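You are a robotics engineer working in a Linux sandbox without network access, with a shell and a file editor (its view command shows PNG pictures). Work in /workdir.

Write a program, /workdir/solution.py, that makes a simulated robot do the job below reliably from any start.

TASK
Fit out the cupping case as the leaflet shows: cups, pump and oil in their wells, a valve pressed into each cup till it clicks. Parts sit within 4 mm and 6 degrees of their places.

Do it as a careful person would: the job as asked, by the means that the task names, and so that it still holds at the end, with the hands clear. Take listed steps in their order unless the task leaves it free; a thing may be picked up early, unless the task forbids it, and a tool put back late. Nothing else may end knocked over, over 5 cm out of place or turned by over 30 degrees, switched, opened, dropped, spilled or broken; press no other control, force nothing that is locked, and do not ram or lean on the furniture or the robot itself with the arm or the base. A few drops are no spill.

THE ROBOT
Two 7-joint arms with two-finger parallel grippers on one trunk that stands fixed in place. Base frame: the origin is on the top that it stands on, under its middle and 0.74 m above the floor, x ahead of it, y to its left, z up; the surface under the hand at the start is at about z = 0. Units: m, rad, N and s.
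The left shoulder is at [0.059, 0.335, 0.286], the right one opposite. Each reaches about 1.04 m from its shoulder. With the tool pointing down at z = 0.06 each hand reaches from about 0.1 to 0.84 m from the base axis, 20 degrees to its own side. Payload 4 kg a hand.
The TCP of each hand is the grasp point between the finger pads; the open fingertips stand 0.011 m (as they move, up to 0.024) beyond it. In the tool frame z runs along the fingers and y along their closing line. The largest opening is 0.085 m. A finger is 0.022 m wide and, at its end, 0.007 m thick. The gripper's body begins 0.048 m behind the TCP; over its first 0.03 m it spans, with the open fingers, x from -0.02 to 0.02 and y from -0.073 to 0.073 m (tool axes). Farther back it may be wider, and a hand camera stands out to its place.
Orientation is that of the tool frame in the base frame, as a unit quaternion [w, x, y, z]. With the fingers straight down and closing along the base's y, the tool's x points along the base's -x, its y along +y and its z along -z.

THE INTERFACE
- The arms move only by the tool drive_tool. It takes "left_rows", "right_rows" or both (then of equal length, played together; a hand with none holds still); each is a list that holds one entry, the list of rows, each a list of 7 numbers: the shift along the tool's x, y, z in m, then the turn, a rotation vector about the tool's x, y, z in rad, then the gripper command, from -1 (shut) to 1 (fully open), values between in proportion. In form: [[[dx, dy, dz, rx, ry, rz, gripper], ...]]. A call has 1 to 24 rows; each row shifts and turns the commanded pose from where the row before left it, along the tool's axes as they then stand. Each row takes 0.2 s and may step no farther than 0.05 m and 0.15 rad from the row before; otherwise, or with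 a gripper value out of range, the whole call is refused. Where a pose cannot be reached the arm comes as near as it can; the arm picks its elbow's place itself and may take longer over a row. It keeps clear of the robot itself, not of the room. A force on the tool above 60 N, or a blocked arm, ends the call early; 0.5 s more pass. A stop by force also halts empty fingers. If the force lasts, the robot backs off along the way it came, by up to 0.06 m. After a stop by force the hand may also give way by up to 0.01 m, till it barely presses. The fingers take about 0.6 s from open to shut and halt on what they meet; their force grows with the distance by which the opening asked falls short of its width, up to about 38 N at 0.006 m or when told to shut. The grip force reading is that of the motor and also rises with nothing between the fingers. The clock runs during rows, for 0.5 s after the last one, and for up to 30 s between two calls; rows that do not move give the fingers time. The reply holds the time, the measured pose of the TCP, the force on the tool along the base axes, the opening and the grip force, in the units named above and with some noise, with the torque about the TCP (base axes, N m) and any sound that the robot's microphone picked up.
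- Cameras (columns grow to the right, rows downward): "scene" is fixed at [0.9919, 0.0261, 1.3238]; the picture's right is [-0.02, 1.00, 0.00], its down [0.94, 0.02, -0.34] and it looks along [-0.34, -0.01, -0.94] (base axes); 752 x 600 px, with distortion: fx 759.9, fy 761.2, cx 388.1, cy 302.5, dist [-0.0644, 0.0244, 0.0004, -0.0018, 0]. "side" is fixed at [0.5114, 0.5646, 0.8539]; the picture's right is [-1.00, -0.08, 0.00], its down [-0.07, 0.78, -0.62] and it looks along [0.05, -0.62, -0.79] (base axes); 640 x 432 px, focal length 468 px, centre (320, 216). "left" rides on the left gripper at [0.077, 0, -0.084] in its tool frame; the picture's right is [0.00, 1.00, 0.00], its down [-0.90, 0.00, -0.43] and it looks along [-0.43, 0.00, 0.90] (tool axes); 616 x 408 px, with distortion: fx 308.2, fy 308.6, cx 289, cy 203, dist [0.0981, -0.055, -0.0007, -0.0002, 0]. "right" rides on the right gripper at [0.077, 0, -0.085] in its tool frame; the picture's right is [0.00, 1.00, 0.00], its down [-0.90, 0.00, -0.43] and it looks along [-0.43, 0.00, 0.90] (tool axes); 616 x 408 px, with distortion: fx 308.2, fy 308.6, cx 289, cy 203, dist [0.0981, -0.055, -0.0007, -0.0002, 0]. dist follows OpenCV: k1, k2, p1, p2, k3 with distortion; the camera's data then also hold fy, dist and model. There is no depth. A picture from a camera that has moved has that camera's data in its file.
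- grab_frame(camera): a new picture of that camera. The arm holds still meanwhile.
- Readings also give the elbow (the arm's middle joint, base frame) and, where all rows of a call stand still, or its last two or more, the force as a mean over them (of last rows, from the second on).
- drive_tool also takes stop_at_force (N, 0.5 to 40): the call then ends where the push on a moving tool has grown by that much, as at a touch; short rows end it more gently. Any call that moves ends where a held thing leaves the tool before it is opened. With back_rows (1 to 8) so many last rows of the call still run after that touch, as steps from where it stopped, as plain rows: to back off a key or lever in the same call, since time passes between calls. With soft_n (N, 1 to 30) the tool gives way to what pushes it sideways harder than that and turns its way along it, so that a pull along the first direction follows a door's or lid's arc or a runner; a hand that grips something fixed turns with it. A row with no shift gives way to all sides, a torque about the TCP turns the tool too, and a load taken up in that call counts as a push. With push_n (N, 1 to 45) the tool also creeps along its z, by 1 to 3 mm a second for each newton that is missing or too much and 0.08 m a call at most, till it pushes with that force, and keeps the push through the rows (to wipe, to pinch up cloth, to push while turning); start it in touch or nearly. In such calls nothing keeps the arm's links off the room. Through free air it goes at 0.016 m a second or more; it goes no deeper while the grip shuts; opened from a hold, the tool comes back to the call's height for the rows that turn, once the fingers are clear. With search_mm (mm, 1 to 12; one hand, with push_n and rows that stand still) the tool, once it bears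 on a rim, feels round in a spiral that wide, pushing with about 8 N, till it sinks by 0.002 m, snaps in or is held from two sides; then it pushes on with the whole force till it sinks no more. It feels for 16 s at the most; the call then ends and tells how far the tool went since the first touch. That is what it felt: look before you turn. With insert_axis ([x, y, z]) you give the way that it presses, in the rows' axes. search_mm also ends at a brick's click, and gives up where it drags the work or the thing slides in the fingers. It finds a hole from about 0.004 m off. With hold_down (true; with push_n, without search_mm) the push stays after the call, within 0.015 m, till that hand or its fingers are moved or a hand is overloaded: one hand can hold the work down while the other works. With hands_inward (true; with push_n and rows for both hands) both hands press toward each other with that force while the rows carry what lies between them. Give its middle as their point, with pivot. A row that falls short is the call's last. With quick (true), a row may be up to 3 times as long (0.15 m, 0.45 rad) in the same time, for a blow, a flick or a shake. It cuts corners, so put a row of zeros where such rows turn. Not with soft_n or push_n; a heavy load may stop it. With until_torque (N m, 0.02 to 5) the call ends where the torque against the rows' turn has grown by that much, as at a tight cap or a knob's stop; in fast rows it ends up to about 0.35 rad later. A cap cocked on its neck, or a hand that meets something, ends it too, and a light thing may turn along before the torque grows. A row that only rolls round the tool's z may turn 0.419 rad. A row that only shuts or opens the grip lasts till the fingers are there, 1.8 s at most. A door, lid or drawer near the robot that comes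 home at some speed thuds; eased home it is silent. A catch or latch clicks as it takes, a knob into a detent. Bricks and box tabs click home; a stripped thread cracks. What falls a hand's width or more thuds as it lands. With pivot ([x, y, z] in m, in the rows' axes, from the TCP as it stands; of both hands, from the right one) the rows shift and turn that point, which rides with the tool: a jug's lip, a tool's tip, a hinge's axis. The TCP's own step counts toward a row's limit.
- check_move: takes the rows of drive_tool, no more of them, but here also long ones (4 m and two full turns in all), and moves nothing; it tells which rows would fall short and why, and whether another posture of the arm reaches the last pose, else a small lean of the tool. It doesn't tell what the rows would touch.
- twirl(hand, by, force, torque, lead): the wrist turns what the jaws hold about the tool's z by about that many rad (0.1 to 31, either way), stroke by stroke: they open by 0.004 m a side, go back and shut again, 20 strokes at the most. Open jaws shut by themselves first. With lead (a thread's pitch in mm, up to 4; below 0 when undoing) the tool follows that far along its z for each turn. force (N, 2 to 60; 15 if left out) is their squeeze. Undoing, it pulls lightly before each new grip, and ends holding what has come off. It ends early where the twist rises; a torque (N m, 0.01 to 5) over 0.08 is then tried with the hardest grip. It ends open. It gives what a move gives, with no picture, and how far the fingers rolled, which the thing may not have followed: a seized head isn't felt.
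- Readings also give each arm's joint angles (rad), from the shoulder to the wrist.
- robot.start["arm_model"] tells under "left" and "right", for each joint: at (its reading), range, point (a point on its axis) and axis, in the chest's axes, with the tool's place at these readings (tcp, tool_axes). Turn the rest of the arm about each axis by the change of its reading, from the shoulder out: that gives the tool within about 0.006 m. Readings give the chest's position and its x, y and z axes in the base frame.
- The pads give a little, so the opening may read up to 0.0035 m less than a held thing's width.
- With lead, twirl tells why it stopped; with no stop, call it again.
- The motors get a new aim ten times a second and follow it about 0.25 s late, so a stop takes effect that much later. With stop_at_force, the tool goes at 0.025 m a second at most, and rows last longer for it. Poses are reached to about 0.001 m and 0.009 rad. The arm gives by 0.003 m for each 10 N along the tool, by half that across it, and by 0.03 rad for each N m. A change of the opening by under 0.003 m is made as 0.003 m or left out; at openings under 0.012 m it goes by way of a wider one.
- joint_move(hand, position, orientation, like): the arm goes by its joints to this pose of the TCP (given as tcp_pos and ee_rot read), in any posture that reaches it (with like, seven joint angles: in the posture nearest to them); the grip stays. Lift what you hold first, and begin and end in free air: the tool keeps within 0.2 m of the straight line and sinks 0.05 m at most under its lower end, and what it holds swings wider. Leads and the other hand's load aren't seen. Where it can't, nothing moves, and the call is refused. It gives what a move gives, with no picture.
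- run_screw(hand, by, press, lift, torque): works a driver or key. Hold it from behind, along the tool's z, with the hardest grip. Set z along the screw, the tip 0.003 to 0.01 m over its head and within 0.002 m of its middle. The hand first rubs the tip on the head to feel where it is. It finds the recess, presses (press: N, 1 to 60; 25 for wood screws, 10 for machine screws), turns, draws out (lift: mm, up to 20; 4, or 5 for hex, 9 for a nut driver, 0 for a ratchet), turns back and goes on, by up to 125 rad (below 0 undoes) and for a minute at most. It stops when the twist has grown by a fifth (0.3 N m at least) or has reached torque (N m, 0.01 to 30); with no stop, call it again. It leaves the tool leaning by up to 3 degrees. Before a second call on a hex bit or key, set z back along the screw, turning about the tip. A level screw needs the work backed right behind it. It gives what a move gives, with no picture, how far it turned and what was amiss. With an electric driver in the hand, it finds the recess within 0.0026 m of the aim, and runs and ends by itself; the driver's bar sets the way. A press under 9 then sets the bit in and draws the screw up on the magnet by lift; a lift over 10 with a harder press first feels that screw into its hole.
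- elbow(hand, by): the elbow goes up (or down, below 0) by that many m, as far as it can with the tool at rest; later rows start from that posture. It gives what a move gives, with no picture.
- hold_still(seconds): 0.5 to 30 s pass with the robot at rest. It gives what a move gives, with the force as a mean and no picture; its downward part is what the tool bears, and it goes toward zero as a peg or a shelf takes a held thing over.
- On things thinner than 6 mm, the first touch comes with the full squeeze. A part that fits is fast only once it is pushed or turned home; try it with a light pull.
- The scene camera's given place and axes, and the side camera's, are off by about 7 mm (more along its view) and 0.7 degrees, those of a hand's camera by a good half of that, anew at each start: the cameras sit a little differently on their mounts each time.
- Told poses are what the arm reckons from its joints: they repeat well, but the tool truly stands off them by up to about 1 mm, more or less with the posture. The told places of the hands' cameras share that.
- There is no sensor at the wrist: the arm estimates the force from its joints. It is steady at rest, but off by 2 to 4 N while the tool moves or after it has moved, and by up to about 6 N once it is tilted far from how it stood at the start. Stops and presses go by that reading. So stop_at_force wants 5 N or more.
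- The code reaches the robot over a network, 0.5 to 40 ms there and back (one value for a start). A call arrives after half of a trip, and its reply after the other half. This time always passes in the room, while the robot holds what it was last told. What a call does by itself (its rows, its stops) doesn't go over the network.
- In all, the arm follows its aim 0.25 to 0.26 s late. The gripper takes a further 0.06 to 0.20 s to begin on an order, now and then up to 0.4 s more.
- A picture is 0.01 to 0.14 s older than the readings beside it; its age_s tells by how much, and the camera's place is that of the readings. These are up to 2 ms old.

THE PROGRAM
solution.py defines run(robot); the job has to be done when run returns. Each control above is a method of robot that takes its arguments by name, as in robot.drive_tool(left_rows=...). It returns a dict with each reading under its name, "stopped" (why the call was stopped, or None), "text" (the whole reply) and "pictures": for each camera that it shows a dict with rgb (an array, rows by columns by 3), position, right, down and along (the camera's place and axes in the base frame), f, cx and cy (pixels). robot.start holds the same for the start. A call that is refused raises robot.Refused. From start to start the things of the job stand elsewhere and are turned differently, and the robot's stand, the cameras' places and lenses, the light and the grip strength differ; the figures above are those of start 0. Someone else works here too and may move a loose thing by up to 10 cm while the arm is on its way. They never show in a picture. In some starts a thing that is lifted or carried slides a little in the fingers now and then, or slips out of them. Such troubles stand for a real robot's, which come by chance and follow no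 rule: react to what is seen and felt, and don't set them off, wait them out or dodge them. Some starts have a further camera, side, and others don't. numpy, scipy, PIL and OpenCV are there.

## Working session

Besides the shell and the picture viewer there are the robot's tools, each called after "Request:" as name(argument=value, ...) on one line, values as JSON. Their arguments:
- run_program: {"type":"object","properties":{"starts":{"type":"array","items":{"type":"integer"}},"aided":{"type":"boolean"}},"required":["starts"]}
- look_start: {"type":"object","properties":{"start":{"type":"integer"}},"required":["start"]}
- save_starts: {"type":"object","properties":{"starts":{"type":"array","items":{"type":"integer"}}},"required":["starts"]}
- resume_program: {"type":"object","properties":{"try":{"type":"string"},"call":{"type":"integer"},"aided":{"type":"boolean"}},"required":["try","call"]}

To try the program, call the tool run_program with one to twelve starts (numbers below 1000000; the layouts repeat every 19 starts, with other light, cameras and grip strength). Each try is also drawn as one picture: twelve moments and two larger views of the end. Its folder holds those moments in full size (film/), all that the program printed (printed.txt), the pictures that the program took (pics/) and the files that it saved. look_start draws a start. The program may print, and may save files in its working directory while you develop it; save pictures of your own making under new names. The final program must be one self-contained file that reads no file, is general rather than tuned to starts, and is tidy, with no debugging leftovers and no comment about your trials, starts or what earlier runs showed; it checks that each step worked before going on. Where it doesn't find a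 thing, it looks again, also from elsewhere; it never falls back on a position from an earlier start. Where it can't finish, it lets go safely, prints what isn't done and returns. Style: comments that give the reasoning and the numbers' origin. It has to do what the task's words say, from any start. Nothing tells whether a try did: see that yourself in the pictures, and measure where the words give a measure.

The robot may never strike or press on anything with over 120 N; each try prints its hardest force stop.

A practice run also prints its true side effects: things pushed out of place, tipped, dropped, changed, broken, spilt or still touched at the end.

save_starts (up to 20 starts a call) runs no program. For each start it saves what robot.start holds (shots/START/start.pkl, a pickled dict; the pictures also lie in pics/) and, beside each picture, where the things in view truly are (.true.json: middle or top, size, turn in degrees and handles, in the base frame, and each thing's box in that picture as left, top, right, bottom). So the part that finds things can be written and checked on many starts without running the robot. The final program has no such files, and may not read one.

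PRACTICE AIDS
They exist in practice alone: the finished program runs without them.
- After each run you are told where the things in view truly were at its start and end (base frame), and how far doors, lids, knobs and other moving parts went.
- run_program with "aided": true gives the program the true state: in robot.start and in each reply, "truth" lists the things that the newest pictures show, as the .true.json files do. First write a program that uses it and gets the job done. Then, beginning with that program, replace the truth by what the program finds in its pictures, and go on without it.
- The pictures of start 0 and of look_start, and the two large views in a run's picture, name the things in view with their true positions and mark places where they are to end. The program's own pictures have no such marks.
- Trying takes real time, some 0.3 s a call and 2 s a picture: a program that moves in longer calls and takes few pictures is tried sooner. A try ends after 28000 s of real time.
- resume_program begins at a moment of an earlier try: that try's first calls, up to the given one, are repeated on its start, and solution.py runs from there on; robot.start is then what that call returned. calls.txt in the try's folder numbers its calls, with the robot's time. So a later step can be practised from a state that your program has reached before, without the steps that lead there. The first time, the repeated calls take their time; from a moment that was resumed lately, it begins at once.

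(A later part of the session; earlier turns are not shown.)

```bash
cd /workdir; sed -n 1,420p solution.py
```

```text
"""Fit out the cupping case in the leaflet's order: cups, valves, oil, pump.

Everything is found in the pictures by fitting the outlines of known shapes to edges. The wells
leave about a millimetre of play, less than the cameras are off, so each hand's camera is first set
right on the empty case, and a held part is measured in the same picture as its place. One arm works
at a time. Each step is checked; after a mishap the part is put back and taken anew.

Units are metres, radians and newtons, in the base frame unless a comment says otherwise.
"""
import copy
import itertools

import cv2
import numpy as np
from scipy.optimize import linear_sum_assignment
from scipy.spatial.transform import Rotation


# ----------------------------------------------------------------------------------------------
# Geometry
# ----------------------------------------------------------------------------------------------

UP = np.array([0.0, 0.0, 1.0])


def unit(vectors):
    return vectors / (np.linalg.norm(vectors, axis=-1, keepdims=True) + 1e-12)


def wrap(angle):
    return (angle + np.pi) % (2 * np.pi) - np.pi


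def turn(rotvec):
    return cv2.Rodrigues(np.asarray(rotvec, float))[0]


def level(heading):
    """The level unit vector at this angle from the base's x."""
    return np.array([np.cos(heading), np.sin(heading), 0.0])


def bearing(vector):
    return np.arctan2(vector[1], vector[0])


def apart(a, b):
    """Distance in plan."""
    return float(np.hypot(a[0] - b[0], a[1] - b[1]))


def grid(*axes):
    return np.stack(np.meshgrid(*axes, indexing="ij"), -1).reshape(-1, len(axes))


class Pose:
    """A place and an orientation."""

    def __init__(self, pos, rot=np.eye(3)):
        self.pos, self.rot = np.array(pos, float), rot

    @staticmethod
    def flat(x, y, yaw):
        return Pose((x, y, 0.0), turn(yaw * UP))

    @staticmethod
    def along(pos, axis):
        """A pose for a turned part, whose roll about its axis doesn't matter."""
        side = unit(np.cross((0.0, 1.0, 0.0) if abs(axis[2]) > 0.7 else UP, axis))
        return Pose(pos, np.column_stack([side, np.cross(axis, side), axis]))

    @property
    def axis(self):
        return self.rot[:, 2]

    @property
    def lying(self):
        return abs(self.rot[2, 2]) < 0.5

    def apply(self, points):
        return np.asarray(points) @ self.rot.T + self.pos

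    def local(self, points):
        return (np.asarray(points) - self.pos) @ self.rot

    def inverse(self):
        return Pose(-self.pos @ self.rot, self.rot.T)

    def __matmul__(self, other):
        return Pose(self.apply(other.pos), self.rot @ other.rot)


def finger_tip(opening):
    """How far the fingertips stand beyond the TCP. They swing on 57 mm links, which gives the
    stated 11 mm when open and 24 mm when shut."""
    return -0.0329 + np.sqrt(0.0572 ** 2 - (min(opening, 0.085) / 2 - 0.0058) ** 2)


# ----------------------------------------------------------------------------------------------
# Pictures and contour fitting
# ----------------------------------------------------------------------------------------------

DARK = 12.0  # added to pixel values, to keep the grain of the darkest ones down

# Weights on the logarithms of red, green and blue.
LIGHT = np.array([1, 1, 1], np.float32) / 3
BLUE = np.array([-1, 0, 1], np.float32)
CYAN = np.array([-1, 0.5, 0.5], np.float32)
YELLOW = np.array([0.5, 0.5, -1], np.float32)
GREEN = np.array([-0.5, 1, -0.5], np.float32)
RED = np.array([1, -1, 0], np.float32)
ANY = np.zeros(3, np.float32)


def finger_blocks(opening):
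    """Corner points (tool frame) of convex blocks that cover both fingers and their linkage."""
    gap, tip = opening / 2, finger_tip(opening)
    pad = [(0.011, gap, tip), (0.011, gap + 0.007, tip),
           (0.011, gap, tip - 0.038), (0.011, gap + 0.007, tip - 0.038)]
    link = [(0.011, gap + 0.006, tip - 0.004), (0.014, gap + 0.016, tip - 0.016),
            (0.014, gap + 0.004, tip - 0.040), (0.020, gap + 0.034, tip - 0.042),
            (0.020, min(gap + 0.004, 0.02), -0.055), (0.020, 0.075, -0.055)]
    return [np.array([(sx * x, sy * y, z) for x, y, z in block for sx in (-1, 1)])
            for block in (pad, link) for sy in (-1, 1)]


class View:
    """One picture with its camera. A hand's view also knows where that hand stood."""

    def __init__(self, picture, tool=None, opening=None, mount=np.zeros(6)):
        self.rgb = np.asarray(picture["rgb"], np.float32)
        # In logarithms a colour step is the same in shade and light and under any colour cast.
        self.log = np.log(self.rgb + DARK)
        self.smoothed = {}
        self.focal = np.array([picture["f"], picture.get("fy", picture["f"])])
        self.centre = np.array([picture["cx"], picture["cy"]])
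        self.dist = np.array(picture.get("dist", np.zeros(5)), float)
        axes = np.column_stack([picture["right"], picture["down"], picture["along"]])
        self.told = np.array(picture["position"], float), Rotation.from_matrix(axes).as_matrix()
        self.tool, self.opening = tool, opening
        self.remount(mount)
        self.find_free()

    def remount(self, mount):
        """Correct the told camera by a shift and a turn, both in the tool's axes."""
        axes = np.eye(3) if self.tool is None else self.tool.rot
        self.pos = self.told[0] + axes @ mount[:3]
        self.rot = turn(axes @ mount[3:]) @ self.told[1]

    def carried(self, motion):
        """The same picture, for a world that has made this motion since."""
        view = copy.copy(self)
        view.pos, view.rot = motion.apply(self.pos), motion.rot @ self.rot
        return view

    def find_free(self):
        """Mark the pixels that the hand's own fingers leave free."""
        self.free = np.ones(self.rgb.shape[:2], np.uint8)
        if self.tool is not None:
            for block in finger_blocks(self.opening):
                self.free[self.cover(self.tool.apply(block))] = 0
            self.free = cv2.erode(self.free, np.ones((5, 5), np.uint8))

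    def flat(self, points):
        """Undistorted picture coordinates, in which straight lines stay straight."""
        local = (points - self.pos) @ self.rot
        return local[..., :2] / np.maximum(local[..., 2:], 1e-3)

    def project(self, points):
        xy = self.flat(points)
        x, y = xy[..., 0], xy[..., 1]
        k1, k2, p1, p2, k3 = self.dist
        r2 = np.minimum(x * x + y * y, 1.8)  # past the corners the polynomial would fold back
        gain = 1 + r2 * (k1 + r2 * (k2 + r2 * k3))
        bent = np.stack([x * gain + 2 * p1 * x * y + p2 * (r2 + 2 * x * x),
                         y * gain + 2 * p2 * x * y + p1 * (r2 + 2 * y * y)], -1)
        return np.clip(bent * self.focal + self.centre, -5000, 5000)

    def on_plane(self, pixels, z):
        """Where the rays through these pixels meet the level plane at height z."""
        matrix = np.array([[self.focal[0], 0, self.centre[0]], [0, self.focal[1], self.centre[1]], [0, 0, 1]])
        xy = cv2.undistortPoints(np.asarray(pixels, float).reshape(-1, 1, 2), matrix, self.dist)[:, 0]
        rays = np.c_[xy, np.ones(len(xy))] @ self.rot.T
        return self.pos + rays * ((z - self.pos[2]) / np.minimum(rays[:, 2], -1e-3))[:, None]

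    def cover(self, points):
        """Mask of the pixels inside the outline of the convex body with these corners."""
        hull = points[cv2.convexHull(self.flat(points).astype(np.float32), returnPoints=False)[:, 0]]
        share = np.linspace(0, 1, 12, endpoint=False)[None, :, None]
        border = hull[:, None] * (1 - share) + np.roll(hull, -1, 0)[:, None] * share
        mask = np.zeros(self.rgb.shape[:2], np.uint8)
        cv2.fillPoly(mask, [np.round(self.project(border.reshape(-1, 3))).astype(np.int32)], 1)
        return mask > 0

    def sample(self, image, pixels, how=cv2.INTER_LINEAR):
        """Values of an image at a 2-D array of pixel places; zero outside the picture."""
        pixels = pixels.astype(np.float32)
        return cv2.remap(image, pixels[..., 0], pixels[..., 1], how)

    def smooth(self, blur):
        if blur not in self.smoothed:
            self.smoothed[blur] = cv2.GaussianBlur(self.log, (0, 0), blur)
        return self.smoothed[blur]

    def free_at(self, pixels):
        return self.sample(self.free, pixels, cv2.INTER_NEAREST) > 0

    def sees(self, points):
        """Which of these points fall on free pixels."""
        return self.free_at(self.project(points)[:, None])[:, 0]

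    def without(self, bodies):
        """The same view, with the pixels of some convex bodies (each a set of points) no longer free."""
        view = copy.copy(self)
        hidden = np.zeros_like(self.free)
        for points in bodies:
            ahead = (points - self.pos) @ self.rot[:, 2] > 0.02
            if ahead.sum() > 2:
                hidden |= self.cover(points[ahead])
        view.free = self.free & ~cv2.dilate(hidden, np.ones((3, 3), np.uint8))
        return view


class Edges:
    """The edges that a model at some pose should show in a view.

    Each edge is a run of points in the model's frame, their directions, a point on its inner
    side, and the weights of the colour measure that is higher there. Without weights any change
    of colour counts. A step of 1 in a measure is just clear of the pictures' grain.
    """

    def __init__(self, view, pose, runs):
        points, directions, inner, weights = (
            np.vstack([np.broadcast_to(run[k], run[0].shape) for run in runs]) for k in range(4))
        world = pose.apply(points)
        pixels = view.project(world)
        along = unit(view.project(world + 1e-4 * directions @ pose.rot.T) - pixels)
        normals = np.c_[along[:, 1], -along[:, 0]]
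        normals *= np.sign(((pixels - view.project(pose.apply(inner))) * normals).sum(1))[:, None]
        self.view, self.points, self.pixels, self.along = view, points, pixels, along
        self.normals, self.weights = normals, weights.astype(np.float32)

    def strength(self, steps):
        """How clear the expected edges are, from colour steps with one column for each point."""
        return np.where(self.weights.any(1), (steps * self.weights).sum(-1), np.linalg.norm(steps, axis=-1) * 7)

    def rate(self, poses, blur):
        """For each pose, how much of the edges the picture shows within about blur pixels."""
        view, image = self.view, self.view.smooth(blur / 2)
        pixels = view.project(self.points @ np.array([pose.rot.T for pose in poses])
                              + np.array([pose.pos for pose in poses])[:, None])
        inside, outside = pixels - blur * self.normals, pixels + blur * self.normals
        seen = view.free_at(inside) & view.free_at(outside)
        strength = self.strength(view.sample(image, inside) - view.sample(image, outside))
        # The rating saturates, so that many faint edges outweigh a few strong ones.
        return (seen * strength / (np.abs(strength) + 1.5)).sum(1) / np.sqrt(len(self.points) * (seen.sum(1) + 1))

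    def measure(self, reach):
        """Move each point's pixel to the strongest edge within reach along its normal."""
        offsets = np.arange(-reach - 1.5, reach + 1.6, 0.5)
        lines = self.pixels + offsets[:, None, None] * self.normals
        colours = sum(self.view.sample(self.view.rgb, lines + k * self.along) for k in (-1, 0, 1)) / 3
        # One divisor for a whole line, since a logarithm would draw the edge to its dark side.
        strength = self.strength((colours[:-4] - colours[4:]) / (colours.mean(0) + DARK))
        best = strength[1:-1].argmax(0) + 1
        a, b, c = (strength[best + k, np.arange(len(best))] for k in (-1, 0, 1))
        between = np.clip(0.5 * (a - c) / np.minimum(a - 2 * b + c, -1e-6), -1, 1)
        self.pixels = self.pixels + (offsets[best + 2] + 0.5 * between)[:, None] * self.normals
        self.seen = self.view.free_at(lines).all(0)
        self.found = self.seen & (b >= np.maximum(a, c)) & (b > 0.6)
        return self

    def misses(self, pose):
        """By how many pixels the model at this pose misses the edges that were found."""
        at = self.found
        return ((self.view.project(pose.apply(self.points[at])) - self.pixels[at]) * self.normals[at]).sum(1)


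def search(view, model, arrange, options, blur):
    """Of these rows of parameters, the one for which a model best matches the edges in a view.
    model(view, pose) gives the model's Edges, and arrange(x) its pose for parameters x."""
    ratings = model(view, arrange(options.mean(0))).rate([arrange(x) for x in options], blur)
    return options[ratings.argmax()]


def rating(view, model, pose, blur=1.5):
    return model(view, pose).rate([pose], blur)[0]


def refine(views, model, arrange, spread, reaches, x=None):
    """Fit a model to the edges in some views, looking for them ever closer by (reaches, in pixels).
    The parameters are expected within about spread of zero. Gives them, how many points lie on an
    edge, and what share of those in sight that is."""
    x, spread = np.zeros(len(spread)) if x is None else x, np.array(spread)
    for reach in reaches:
        edges = [model(view, arrange(x)).measure(reach) for view in views]

        def misses(values):
            pose = arrange(values)
            return np.concatenate([some.misses(pose) for some in edges])

        for _ in range(4):  # Gauss-Newton steps, in which far edges count for little
            now = misses(x)
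            slopes = np.column_stack([(misses(x + step) - now) * 100 for step in np.diag(spread) / 100])
            weights = 1 / (1 + (now / (0.3 + reach / 6)) ** 2)
            prior = 0.3 + len(now) / 40  # neighbouring points err alike, so they don't count singly
            x = x - spread * np.linalg.solve(slopes.T * weights @ slopes + prior * np.eye(len(x)),
                                             slopes.T @ (weights * now) + prior * x / spread)
    hits = int((np.abs(misses(x)) < 1).sum())
    return x, hits, hits / (sum(some.seen.sum() for some in edges) + 1)


def outline(view, pose, kind):
    """Runs of points, 2 pixels apart, along the outlines that a part's pieces have in a view."""
    camera = pose.local(view.pos)[2]
    flats = [(view.flat(pose.apply(points)) * view.focal).astype(np.float32) for points in kind.pieces]
    pieces = list(zip(kind.pieces, kind.colours, flats, (cv2.convexHull(f, returnPoints=False)[:, 0] for f in flats)))
    runs = []
    for k, (points, colour, flat, hull) in enumerate(pieces):
        ring = np.r_[hull, hull[0]]
        arc = np.r_[0, np.cumsum(np.linalg.norm(np.diff(flat[ring], axis=0), axis=1) + 1e-6)]
        at = np.linspace(0, arc[-1], int(np.clip(arc[-1] / 2, 12, 200)), endpoint=False)
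        edge = np.searchsorted(arc, at, "right") - 1
        share = ((at - arc[edge]) / (arc[edge + 1] - arc[edge]))[:, None]
        a, b = ring[edge], ring[edge + 1]
        keep = np.ones(len(at), bool)
        for j, (_, other_colour, other, corners) in enumerate(pieces):
            # An outline doesn't show behind another piece, nor before one of its own colour.
            behind = camera > points[:, 2].max() if j > k else camera < points[:, 2].min()
            if j != k and (behind or np.array_equal(colour, other_colour)):
                keep &= inside_by(other[corners], flat[a] * (1 - share) + flat[b] * share) < -0.7
        runs.append(((points[a] * (1 - share) + points[b] * share)[keep], unit(points[b] - points[a])[keep],
                     points.mean(0), colour))
    return runs


def inside_by(corners, points):
    """How far points lie inside a convex polygon whose corners run as cv2.convexHull gives them."""
    sides = unit(np.roll(corners, -1, 0) - corners)
    away = points[:, None] - corners
    return (sides[:, 0] * away[..., 1] - sides[:, 1] * away[..., 0]).min(1)


def circle(centre, radius, count):
    """Points and directions of a level circle, and its middle."""
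    angle = np.linspace(0, 2 * np.pi, count, endpoint=False)
    out = np.c_[np.cos(angle), np.sin(angle), np.zeros(count)]
    return centre + radius * out, np.cross(UP, out), np.array(centre)


def rectangle(centre, half, spacing, margin):
    """The same for the sides of a level rectangle, short of its corners by a margin."""
    points, directions = [], []
    for k, sign in itertools.product((0, 1), (-1, 1)):
        along, out = np.eye(3)[1 - k], sign * np.eye(3)[k]
        ends = half[1 - k] - margin
        at = np.linspace(-ends, ends, int(2 * ends / spacing) + 1)[:, None]
        points.append(centre + half[k] * out + at * along)
        directions.append(np.tile(along, (len(at), 1)))
    return np.vstack(points), np.vstack(directions), np.array(centre)


# ----------------------------------------------------------------------------------------------
# The things of the job, with their sizes as measured on them
# ----------------------------------------------------------------------------------------------

class Kind:
    """A sort of part. Each is a turned shape: convex pieces along its z, each given by the colour
    measure in which it stands out and by the (height, radius) points of its side."""

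    def __init__(self, name, shape, squeeze, tips, slack, width=None):
        self.name = name
        self.colours = [colour for colour, _ in shape]
        self.pieces = [np.vstack([circle((0, 0, z), r, 48)[0] for z, r in side]) for _, side in shape]
        corners = np.array([point for _, side in shape for point in side])
        self.top, self.radius = corners.max(0)
        heights = np.linspace(corners[0, 0], self.top, 40)
        self.profile = heights, np.interp(heights, *corners[corners[:, 0].argsort()].T)
        self.width = width or 2 * self.radius   # where it is held
        self.squeeze = squeeze  # by how much less than its width the fingers are told to open
        self.tips = tips        # height of the fingertips over its foot (the pump's: its axis)
        self.slack = slack      # how far it may slide in the fingers and still be held well


NECK, BORE = 0.0085, 0.0043  # outer and inner radius of a cup's neck


def cup_shape(radius):
    dome = [(0.031 + 0.0183 * np.sin(a), 0.0087 + (radius - 0.0087) * np.cos(a))
            for a in np.linspace(0, np.pi / 2, 8)]
    return [(25 * CYAN, [(0.0, radius)] + dome), (25 * CYAN, [(0.0495, NECK), (0.058, NECK)])]


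def rounded(low, high, radius, fillet):
    """The side of a cylinder whose edges are rounded off."""
    end = [(fillet * (1 - np.cos(a)), radius - fillet * (1 - np.sin(a))) for a in np.linspace(0, np.pi / 2, 3)]
    return [(low + z, r) for z, r in end] + [(high - z, r) for z, r in end[::-1]]


VALVE_SHAPE = [(4 * YELLOW, [(0.007, 0.0072), (0.0188, 0.0072)]),                   # head, on a stem
               (4 * YELLOW, [(0.021, 0.0044), (0.0258, 0.0044)])]                   # knob
OIL_SHAPE = [(ANY, [(0.0, 0.013), (0.002, 0.015), (0.046, 0.015)]),                 # label
             (6 * RED, [(0.046, 0.015), (0.0517, 0.015), (0.057, 0.009)]),          # shoulder
             (-4 * LIGHT, [(0.060, 0.0093), (0.0747, 0.0093)])]                     # cap
PUMP_SHAPE = [(ANY, rounded(-0.0746, -0.0570, 0.0089, 0.0010)),                     # nozzle
              (8 * GREEN, rounded(-0.0579, 0.0444, 0.0125, 0.0022)),                # barrel
              (ANY, rounded(0.0557, 0.0749, 0.0130, 0.0035))]                       # knob

# A cup is up to 4 % out of round; 2 mm more than that squeezes it with about 20 N. Wells are
# 11.4 mm deep, so fingertips 17 mm over a part's foot stay clear of the foam. A valve is held by
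# its knob with the full grip, the fingertips just over its shoulder, so that they can push on that.
# The fingertips reach 8 mm past the pump's widest line, which is 5 mm short of the tray.
# The slack is what leaves the pads on the straight part of a side, or on a valve's 7 mm knob.
LARGE = Kind("large cup", cup_shape(0.026), 0.0042, 0.017, 0.007)
MEDIUM = Kind("medium cup", cup_shape(0.0215), 0.0037, 0.017, 0.007)
SMALL = Kind("small cup", cup_shape(0.017), 0.0033, 0.017, 0.007)
VALVE = Kind("valve", VALVE_SHAPE, 0.009, 0.0195, 0.003, width=0.009)
OIL = Kind("oil", OIL_SHAPE, 0.004, 0.022, 0.007)
PUMP = Kind("pump", PUMP_SHAPE, 0.005, -0.008, 0.007, width=0.026)
CUPS = (LARGE, MEDIUM, SMALL)
```

```bash
cd /workdir; sed -n 420,830p solution.py
```

```text
CUPS = (LARGE, MEDIUM, SMALL)

TRAY_TOP, TRAY_RIM = 0.004, 0.012
RACK_TOP = 0.005    # where a valve's foot stands in its rack
CHOCKS = -0.027, 0.023  # beyond these places on its axis the pump lies between chocks as high as the rim

# The case in its own frame: x runs from the large wells toward the lettering.
CASE_HALF = np.array([0.145, 0.110])
CASE_TOP, FOAM_TOP, WELL_FLOOR = 0.022, 0.0204, 0.009
PLAY = 0.0012       # between a part and the wall of its well
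CUP_WELLS = [(kind, x, y) for kind, x in zip(CUPS, (-0.094, -0.016, 0.056)) for y in (0.066, -0.008)]
OIL_WELL = (OIL, 0.112, 0.029)
SLOT, SLOT_HALF = np.array([-0.025, -0.074]), np.array([0.0765, 0.0142])
SPARE = np.array([0.105, -0.062, FOAM_TOP])     # plain foam, where the lettering is
STEM = 0.007        # a valve is home when its stem is this far down the cup's neck

# The leaflet is a board that leans back at 60 degrees on a stand; x points out of its face.
LEAFLET_HALF, LEAFLET_TOP, LEAFLET_RUN = np.array([0.0965, 0.21]), 0.265, 0.153

# Points whose convex hulls are the case and the leaflet.
CASE_BODY = grid(*(np.linspace(-1, 1, 9) * half for half in CASE_HALF + 0.002), (0.0, CASE_TOP))
LEAFLET_BODY = np.array([(x + up * (LEAFLET_HALF[0] - LEAFLET_RUN - x), y, up * LEAFLET_TOP) for x, y, up in grid(
    (-LEAFLET_HALF[0], LEAFLET_HALF[0]), np.linspace(-1, 1, 15) * LEAFLET_HALF[1], np.linspace(0, 1, 12))])


class Part:
    """A part and where it is: the pose of its foot (the pump's: of its middle, z to the knob)."""

    def __init__(self, kind, pose):
        self.kind, self.pose = kind, pose

    def bodies(self):
        return [self.pose.apply(points) for points in self.kind.pieces]

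    def gaps(self, points):
        """Distances of points from the part; below zero inside it."""
        local = self.pose.local(points)
        z, r = local[:, 2], np.hypot(local[:, 0], local[:, 1])
        heights, radii = self.kind.profile
        beside = np.maximum(r[:, None] - radii, 0)
        inside = r < np.interp(z, heights, radii, left=0, right=0)
        return np.where(inside, -0.001, np.sqrt(((z[:, None] - heights) ** 2 + beside ** 2).min(1)))


def corner_gap(*excess):
    """Distance from a block, from how far a point lies beyond each of its faces."""
    excess = np.array(excess)
    return np.linalg.norm(np.maximum(excess, 0), axis=0) + np.minimum(excess.max(0), 0)


def case_gaps(case, points):
    local = case.local(points)
    return corner_gap(*(np.abs(local[:, :2]) - CASE_HALF).T, local[:, 2] - CASE_TOP)


def leaflet_gaps(leaflet, points):
    """Distances from the wedge that the leaflet and its stand fill."""
    x, y, z = leaflet.local(points).T
    face = unit(np.array([LEAFLET_TOP, LEAFLET_RUN]))
    section = np.maximum.reduce([(x - LEAFLET_HALF[0]) * face[0] + z * face[1],
                                 -x - LEAFLET_HALF[0], z - LEAFLET_TOP])
    return corner_gap(section, np.abs(y) - LEAFLET_HALF[1])


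# The places in the leaflet's order, in the case's frame: cups from large to small, the valves,
# the oil, and last the pump with its nozzle toward the large cups.
SEATS = ([Part(kind, Pose((x, y, WELL_FLOOR))) for kind, x, y in CUP_WELLS]
         + [Part(VALVE, Pose((x, y, WELL_FLOOR + kind.top - STEM))) for kind, x, y in CUP_WELLS]
         + [Part(OIL, Pose((*OIL_WELL[1:], WELL_FLOOR))),
            Part(PUMP, Pose.along((*SLOT, WELL_FLOOR + PUMP.width / 2), level(0.0)))])


# ----------------------------------------------------------------------------------------------
# Finding the case and the leaflet anywhere on the table
# ----------------------------------------------------------------------------------------------

def blurred(view, colour, size):
    """One colour measure of a view, smoothed over about that size at the table's distance."""
    return cv2.GaussianBlur(view.log @ colour, (0, 0), size * view.focal[0] / view.pos[2])


def likeness(view, image, points, pattern, places):
    """For each place (x, y, yaw) of a pattern of points, its correlation with the picture.
    What is out of sight counts against the place only mildly."""
    result = []
    for some in np.array_split(places, len(places) // 2000 + 1):
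        cos, sin = np.cos(some[:, 2:]), np.sin(some[:, 2:])
        x, y, z = points.T
        pixels = view.project(np.stack([some[:, :1] + cos * x - sin * y, some[:, 1:2] + sin * x + cos * y,
                                        np.broadcast_to(z, (len(some), len(z)))], -1))
        seen = view.sample(view.free, pixels, cv2.INTER_NEAREST) > 0
        count = seen.sum(1, keepdims=True) + 1e-6
        a, b = ((values - (values * seen).sum(1, keepdims=True) / count) * seen
                for values in (view.sample(image, pixels), pattern))
        floor = 0.03 ** 2 * count[:, 0]  # so that the grain of a plain surface doesn't correlate
        result.append((a * b).sum(1) / np.sqrt(((a * a).sum(1) + floor) * (b * b).sum(1) + 1e-9)
                      * np.sqrt(seen.mean(1)))
    return np.concatenate(result)


def climb(rate, places, step):
    """From each of these places go uphill in ever smaller steps; give the best and its rating."""
    around = grid(*[(-1, 0, 1)] * 3) * step
    for scale in (1, 1, 0.5, 0.5, 0.25, 0.25, 0.12, 0.12, 0.06):
        options = places[:, None] + scale * around
        ratings = rate(options.reshape(-1, 3)).reshape(len(places), -1)
        places = options[np.arange(len(places)), ratings.argmax(1)]
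    best = ratings.max(1).argmax()
    return Pose.flat(*places[best]), ratings[best].max()


def table_places(view, step, yaws):
    """Places within the arms' reach that a view shows."""
    xy = grid(np.arange(0.0, 0.9, step), np.arange(-0.7, 0.7, step))
    xy = xy[view.sees(np.c_[xy, np.zeros(len(xy))]) | view.sees(np.c_[xy, np.full(len(xy), 0.1)])]
    return np.c_[np.repeat(xy, len(yaws), 0), np.tile(yaws, len(xy))]


def well_depths(xy):
    """How far points of the case's top lie inside the nearest well or the slot."""
    wells = [kind.radius + PLAY - np.hypot(*(xy - (x, y)).T) for kind, x, y in CUP_WELLS + [OIL_WELL]]
    return np.max(wells + [(SLOT_HALF - np.abs(xy - SLOT)).min(1)], 0)


def find_case(view):
    """The case's pose to about a centimetre, and how sure that is (0 to 1). The case is a bluish
    rectangle on the wood; its bluer wells tell which way round it lies."""
    edge = grid(np.linspace(-0.165, 0.165, 10), np.linspace(-0.13, 0.13, 8))
    edge_pattern = (np.abs(edge) < CASE_HALF).all(1).astype(float)
    top = grid(np.linspace(-0.132, 0.132, 29), np.linspace(-0.098, 0.098, 22))
    top_pattern = np.clip(well_depths(top) / 0.006, -1, 1)
    edge, top = np.c_[edge, np.full(len(edge), 0.011)], np.c_[top, np.full(len(top), 0.015)]
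    coarse, fine = blurred(view, BLUE, 0.008), blurred(view, BLUE, 0.003)
    places = table_places(view, 0.02, np.arange(0, np.pi, np.pi / 15))
    places = places[np.argsort(-likeness(view, coarse, edge, edge_pattern, places))[:25]]
    return climb(lambda options: 0.3 * likeness(view, coarse, edge, edge_pattern, options)
                 + 0.7 * likeness(view, fine, top, top_pattern, options),
                 np.vstack([places, places + (0, 0, np.pi)]), (0.01, 0.01, 0.09))


def find_leaflet(view):
    """The leaflet's pose and how sure that is. It shows three rows of three drawings on white;
    the first and the last two are the darkest."""
    across, up = grid(np.linspace(-0.2, 0.2, 19), np.linspace(0.04, 0.86, 12)).T
    drawings = zip(grid((0.72, 0.42, 0.155), (-0.133, 0.0, 0.133)), (2.2, 1, 1, 1, 1, 1, 1, 2.2, 2.2))
    pattern = -sum(shade * np.exp(-((across - y) / 0.046) ** 4 - ((up - z) / 0.095) ** 4) for (z, y), shade in drawings)
    points = np.c_[LEAFLET_HALF[0] - LEAFLET_RUN * up, across, LEAFLET_TOP * up]
    image = blurred(view, LIGHT, 0.006)
    places = table_places(view, 0.025, np.arange(0, 2 * np.pi, np.pi / 15))
    places = places[np.argsort(-likeness(view, image, points[::2], pattern[::2], places))[:30]]
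    return climb(lambda options: likeness(view, image, points, pattern, options), places, (0.012, 0.012, 0.1))


# ----------------------------------------------------------------------------------------------
# Measuring the case and the parts by their edges
# ----------------------------------------------------------------------------------------------

def well_edges(view, pose):
    """A well's far wall is a dark band between the foam and the floor; at its near rim the grey
    foam meets the blue floor."""
    rims = [circle((x, y, FOAM_TOP), kind.radius + PLAY, 48) for kind, x, y in CUP_WELLS + [OIL_WELL]]
    rims.append(rectangle((*SLOT, FOAM_TOP), SLOT_HALF, 0.003, 0.004))
    camera, deep = pose.local(view.pos), (FOAM_TOP - WELL_FLOOR) * UP
    runs = []
    for points, directions, middle in rims:
        out = np.cross(directions, UP)
        out *= np.sign(((points - middle) * out).sum(1))[:, None]
        rays = points - camera
        wall = (rays * out).sum(1) * deep[2] * view.focal[0] / (rays * rays).sum(1)  # its width in pixels
        far, near = wall > 3, wall < -1
        runs += [(points[far], directions[far], middle, -8 * LIGHT),
                 (points[far] - deep, directions[far], middle - deep, 8 * LIGHT),
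                 (points[near], directions[near], middle, 10 * BLUE)]
    return runs


def case_edges(view, pose):
    """The wells, and the blue rim where it stands against what lies beyond."""
    points, directions, middle = rectangle((0, 0, 0.0208), CASE_HALF, 0.003, 0.012)
    beyond = ((points - pose.local(view.pos)) * points * (1 - np.abs(directions)))[:, :2].sum(1) > 0
    return Edges(view, pose, well_edges(view, pose) + [(points[beyond], directions[beyond], middle, 6 * BLUE)])


def part_edges(kind, setting="loose"):
    """The model of a kind of part that is "loose", "held" or "seated". Against the dark case a cup
    is lighter rather than bluer, the face of its neck shows, and the foam hides what is below it.
    Behind the top of a held cup there may be anything."""
    def model(view, pose):
        runs = outline(view, pose, kind)
        if setting != "loose" and kind in CUPS:
            runs = [(*run, np.where((run[0][:, 2:] > 0.02) & (setting == "held"), ANY, 12 * LIGHT))
                    for run in (runs[0][:3], circle(kind.top * UP, NECK, 48))]
            runs.append((*circle(kind.top * UP, BORE, 32), -12 * LIGHT))
        if setting == "seated":
            runs = [(points[shown], directions[shown], inner, np.broadcast_to(colour, points.shape)[shown])
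                    for points, directions, inner, colour in runs for shown in [pose.apply(points)[:, 2] > FOAM_TOP]]
        return Edges(view, pose, runs)
    return model


def shifting(pose):
    """Poses near this one, for parameters that are a shift in x, y, z and a turn in plan."""
    return lambda x: Pose(pose.pos + x[:3], turn(x[3] * UP) @ pose.rot)


def shifts(reach, step, yaws=(0.0,)):
    """Parameters for shifting() that cover a square in plan."""
    along = np.arange(-round(reach / step), round(reach / step) + 1) * step
    return grid(along, along, [0.0], yaws)


def pixel_size(view, pos):
    return np.linalg.norm(pos - view.pos) / view.focal[0]


def calibrate(views, case):
    """How a hand's camera sits on its mount, and where the case is, from views of the empty case."""
    def arrange(x):
        for view in views:
            view.remount(x[:6])
        return shifting(case)((*x[6:8], 0.0, x[8]))

    x, hits, share = refine(views, case_edges, arrange, [0.004] * 3 + [0.008] * 3 + [0.01, 0.01, 0.03],
                            (12, 9, 6, 4, 3, 2, 2))
    return x[:6], arrange(x), share


def fit_case(view, case, parts):
    """The case's pose from what a view shows of it beside these parts; None if it isn't about there.
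    Few edges may fit a wrong place as well, so a jump is believed only if it fits clearly better."""
    view, arrange = view.without(body for part in parts for body in part.bodies()), shifting(case)
    still, moved = (refine([view], case_edges, arrange, (0.003, 0.003, 0.0002, 0.01), (4, 2, 2), x)
                    for x in (None, search(view, case_edges, arrange, shifts(0.005, 0.001), 2)))
    x, hits, share = moved if moved[1] > 1.3 * still[1] + 3 else still
    return arrange(x) if hits > 25 and share > 0.55 else None


def trace_case(view, case, seats):
    """The pose of a case that may have been moved by up to 10 cm, with these seats filled; None if
    it isn't found. Its wells may be hidden by then, so it is known by its rim and its valves."""
    def model(view, pose):
        valves = [(seat.pose.apply(points), directions, seat.pose.apply(inner), colour)
                  for seat in seats if seat.kind is VALVE
                  for points, directions, inner, colour in outline(view, pose @ seat.pose, VALVE)]
        return Edges(view, pose, valves + [(*rectangle((0, 0, CASE_TOP), CASE_HALF, 0.006, 0.012), 6 * BLUE)])

    for reach, step, yaw in ((0.12, 0.01, 0.48), (0.012, 0.002, 0.06)):
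        blur = max(2, round(step / pixel_size(view, case.pos)))
        options = shifts(reach, step, np.linspace(-yaw, yaw, 13))
        case = shifting(case)(search(view, model, shifting(case), options, blur))
    return fit_case(view, case, [Part(seat.kind, case @ seat.pose) for seat in seats])


def fit_part(views, part, setting="loose"):
    """A standing or lying part's pose from views of it; None if the last doesn't show it about there.
    Two views from different distances tell its height as well, and so does the pump's length."""
    model, arrange = part_edges(part.kind, setting), shifting(part.pose)
    x = search(views[-1], model, arrange, shifts(0.004, 0.001), 2)
    height = 0.004 if part.kind is PUMP else 0.002 if len(views) > 1 and part.kind is not VALVE else 0.0003
    x, hits, share = refine(views, model, arrange, (0.003, 0.003, height, 0.03), (4, 2, 2), x)
    sure = rating(views[-1], model, arrange(x))
    # A part that is there rates 0.4 or more, a cup seen past a held valve 0.33 or more.
    return arrange(x) if sure > (0.32 if setting == "loose" else 0.24) else None


def fit_pump(views, part):
    """The pose of the pump that was put into its slot; None if it isn't about there. It may also lie
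    with either end up on the foam, and it takes views from two sides to tell that from a shift."""
    model, axis, fits = part_edges(PUMP, "seated"), part.pose.axis, []
    # Its shift and the rise of each end: the foam is 11.4 mm high, the nozzle 4 mm thinner than the knob.
    for along, nozzle, knob in ((0.0, 0.0, 0.0), (-0.003, 0.008, -0.0005), (0.004, -0.0015, 0.0115)):
        arrange = shifting(Pose.along(part.pose.pos + along * axis + (nozzle + knob) / 2 * UP,
                                      unit(2 * PUMP.top * axis + (knob - nozzle) * UP)))
        x, hits, share = refine(views, model, arrange, (0.002, 0.002, 0.0005, 0.015), (6, 4, 2, 2))
        fits.append((share, arrange(x)))
    share, pose = max(fits, key=lambda fit: fit[0])
    return pose if share > 0.4 else None


def fit_held(view, load, setting):
    """The pose of the part in the fingers, in the tool's frame, given the one at which it was
    gripped, and how far it has slid. Flat pads leave it free only to slide along them and to
    swivel between them."""
    pads = np.array([0.0, 0.0, finger_tip(view.opening) - 0.006])
    model = part_edges(load.kind, setting)

    def swivelled(by):
        def arrange(x):
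            rot = turn((0.0, by + x[3], x[4]))
            return view.tool @ Pose(pads + rot @ (load.pose.pos + x[:3] - pads), rot @ load.pose.rot)
        return arrange

    x, hits, share = refine([view], model, swivelled(0.0), (0.0007, 0.001, 0.0003, 0.008, 0.01), (4, 2, 2))
    # Any farther down, the pads would no longer hold it.
    sinks = np.arange(-0.001, 0.0055, 0.001) if load.kind is VALVE else np.arange(-0.006, 0.03, 0.0015)
    options = grid(np.linspace(-0.006, 0.006, 9), [x[1]], sinks, [0.0], [0.0])
    for swivel in sorted(np.linspace(-1, 1, 17), key=abs):
        if share < (0.8 if abs(swivel) < 0.3 else 0.6):
            arrange = swivelled(swivel)
            slid = refine([view], model, arrange, (0.003, 0.001, sinks[-1] / 3, 0.04, 0.01), (4, 3, 2, 2),
                          search(view, model, arrange, options, 3))
            # One view tells depth poorly, so a slide is believed only if it fits clearly better.
            if slid[1] > 1.15 * hits + 3 and slid[2] > share + 0.1:
                x, hits, share = slid[0] + (0, 0, 0, swivel, 0), *slid[1:]
    # A swivel counts by what it does 3 cm from the pads.
    return view.tool.inverse() @ swivelled(0.0)(x), np.linalg.norm((x[0], x[2], 0.03 * x[3]))


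# ----------------------------------------------------------------------------------------------
# Finding the loose parts
# ----------------------------------------------------------------------------------------------

# For each family of parts: the colour measure in which its plainest piece stands out, by how much
# at least (half of the usual), where on the axis that piece is, and about its radius.
MARKS = (((PUMP,), GREEN, 0.12, 0.0, 0.016), ((VALVE,), YELLOW, 0.35, 0.017, 0.007),
         ((OIL,), -LIGHT, 0.2, 0.068, 0.010), (CUPS, CYAN, 0.06, 0.026, 0.02))


def spots(view, colour, least, height, radius):
    """Points at some height over the table where a colour measure stands out from three quarters
    of a ring round them, the clearest first."""
    step = 0.0025
    xs, ys = np.arange(0.0, 0.95, step), np.arange(-0.75, 0.75, step)
    points = grid(xs, ys, [height]).reshape(len(xs), len(ys), 3)
    pixels = view.project(points)
    free = view.free_at(pixels).astype(np.float32)
    plan, weight = (cv2.GaussianBlur(image, (0, 0), radius / 2 / step)
                    for image in (view.sample(view.smooth(1) @ colour, pixels) * free, free))
    plan = np.where(weight > 0.5, plan / (weight + 1e-6), -9)
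    peaks = np.argwhere((plan > -9) & (plan == cv2.dilate(plan, np.ones((2 * int(radius / step) + 1,) * 2))))
    ring = np.round(circle(np.zeros(3), 2 * radius / step, 12)[0][:, :2]).astype(int)
    around = np.sort(plan[tuple(np.clip(peaks[:, None] + ring, 0, np.array(plan.shape) - 1).T)], 0)
    seen = (around > -9).sum(0)
    contrast = (plan[tuple(peaks.T)] - around[-1 - seen // 4, np.arange(len(peaks))]) * (seen > 5)
    return [points[tuple(peaks[k])] for k in np.argsort(-contrast)[:16] if contrast[k] > least]


def match(view, kind, poses, reach):
    """The rating and the pose of a part that best explains a view within reach of some poses."""
    model, size = part_edges(kind), pixel_size(view, poses[0].pos)
    step = max(reach / 6, size)
    blur = max(2, round(1.2 * step / size))
    poses = [shifting(pose)(search(view, model, shifting(pose), shifts(reach, step), blur)) for pose in poses]

    def settle(pose):
        pose = shifting(pose)(refine([view], model, shifting(pose), (0.004, 0.004, 0.0002, 0.1), (blur + 2, 3, 2))[0])
        return rating(view, model, pose), pose

    results = [settle(pose) for pose in sorted(poses, key=lambda pose: -rating(view, model, pose, blur))[:3]]
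    if kind is PUMP:
        results.append(settle(reversed_pump(max(results, key=lambda result: result[0])[1])))
    return max(results, key=lambda result: result[0])


def reversed_pump(pose):
    """The pose of a pump whose barrel lies in the same place, but the other way round."""
    return Pose.along(pose.apply((0, 0, -0.011)), -pose.axis)


def find_parts(view):
    """The parts in a view. Real ones rate 0.4 to 0.7; a tray's corner can pass for half a cup."""
    found = []
    for kinds, colour, least, along, radius in MARKS:
        floor = RACK_TOP if kinds == (VALVE,) else TRAY_TOP
        for spot in spots(view, colour, least, floor + (along or PUMP.width / 2), radius):
            if any(part.gaps(spot[None])[0] < 0.003 for _, part in found):
                continue
            if kinds == (PUMP,):
                poses, reach = [Pose.along(spot, level(yaw)) for yaw in np.arange(0, 2 * np.pi, np.pi / 10)], 0.036
            else:
                poses, reach = [Pose(spot - along * UP)], radius * 0.5 + 0.006
            options = [(*match(view, kind, poses, reach), kind) for kind in kinds]
            sure, pose, kind = max(options, key=lambda option: option[0])
            if sure > (0.36 if kind in (OIL, PUMP) else 0.45):
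                found.append((sure, Part(kind, pose)))
    return [part for _, part in found]


# ----------------------------------------------------------------------------------------------
# The arms
# ----------------------------------------------------------------------------------------------

class Trouble(Exception):
    """A step did not go as planned."""


class Stance:
    """A pose of the tool with a level closing line. The heading is that of the camera's side and
    is not wrapped, so it tells which way round the wrist is wound; pitch raises that side."""

    def __init__(self, pos, heading, pitch=0.0):
        self.pos, self.heading, self.pitch = np.array(pos, float), heading, pitch

    @property
    def pose(self):
        x = np.cos(self.pitch) * level(self.heading) + np.sin(self.pitch) * UP
        y = level(self.heading - np.pi / 2)
        return Pose(self.pos, np.column_stack([x, y, np.cross(x, y)]))

    def shifted(self, shift):
        return Stance(self.pos + shift, self.heading, self.pitch)

    def at_height(self, z):
        return self.shifted((z - self.pos[2]) * UP)

    def toward(self, other, share):
        return Stance(self.pos + share * (other.pos - self.pos),
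                      self.heading + share * (other.heading - self.heading),
                      self.pitch + share * (other.pitch - self.pitch))
```

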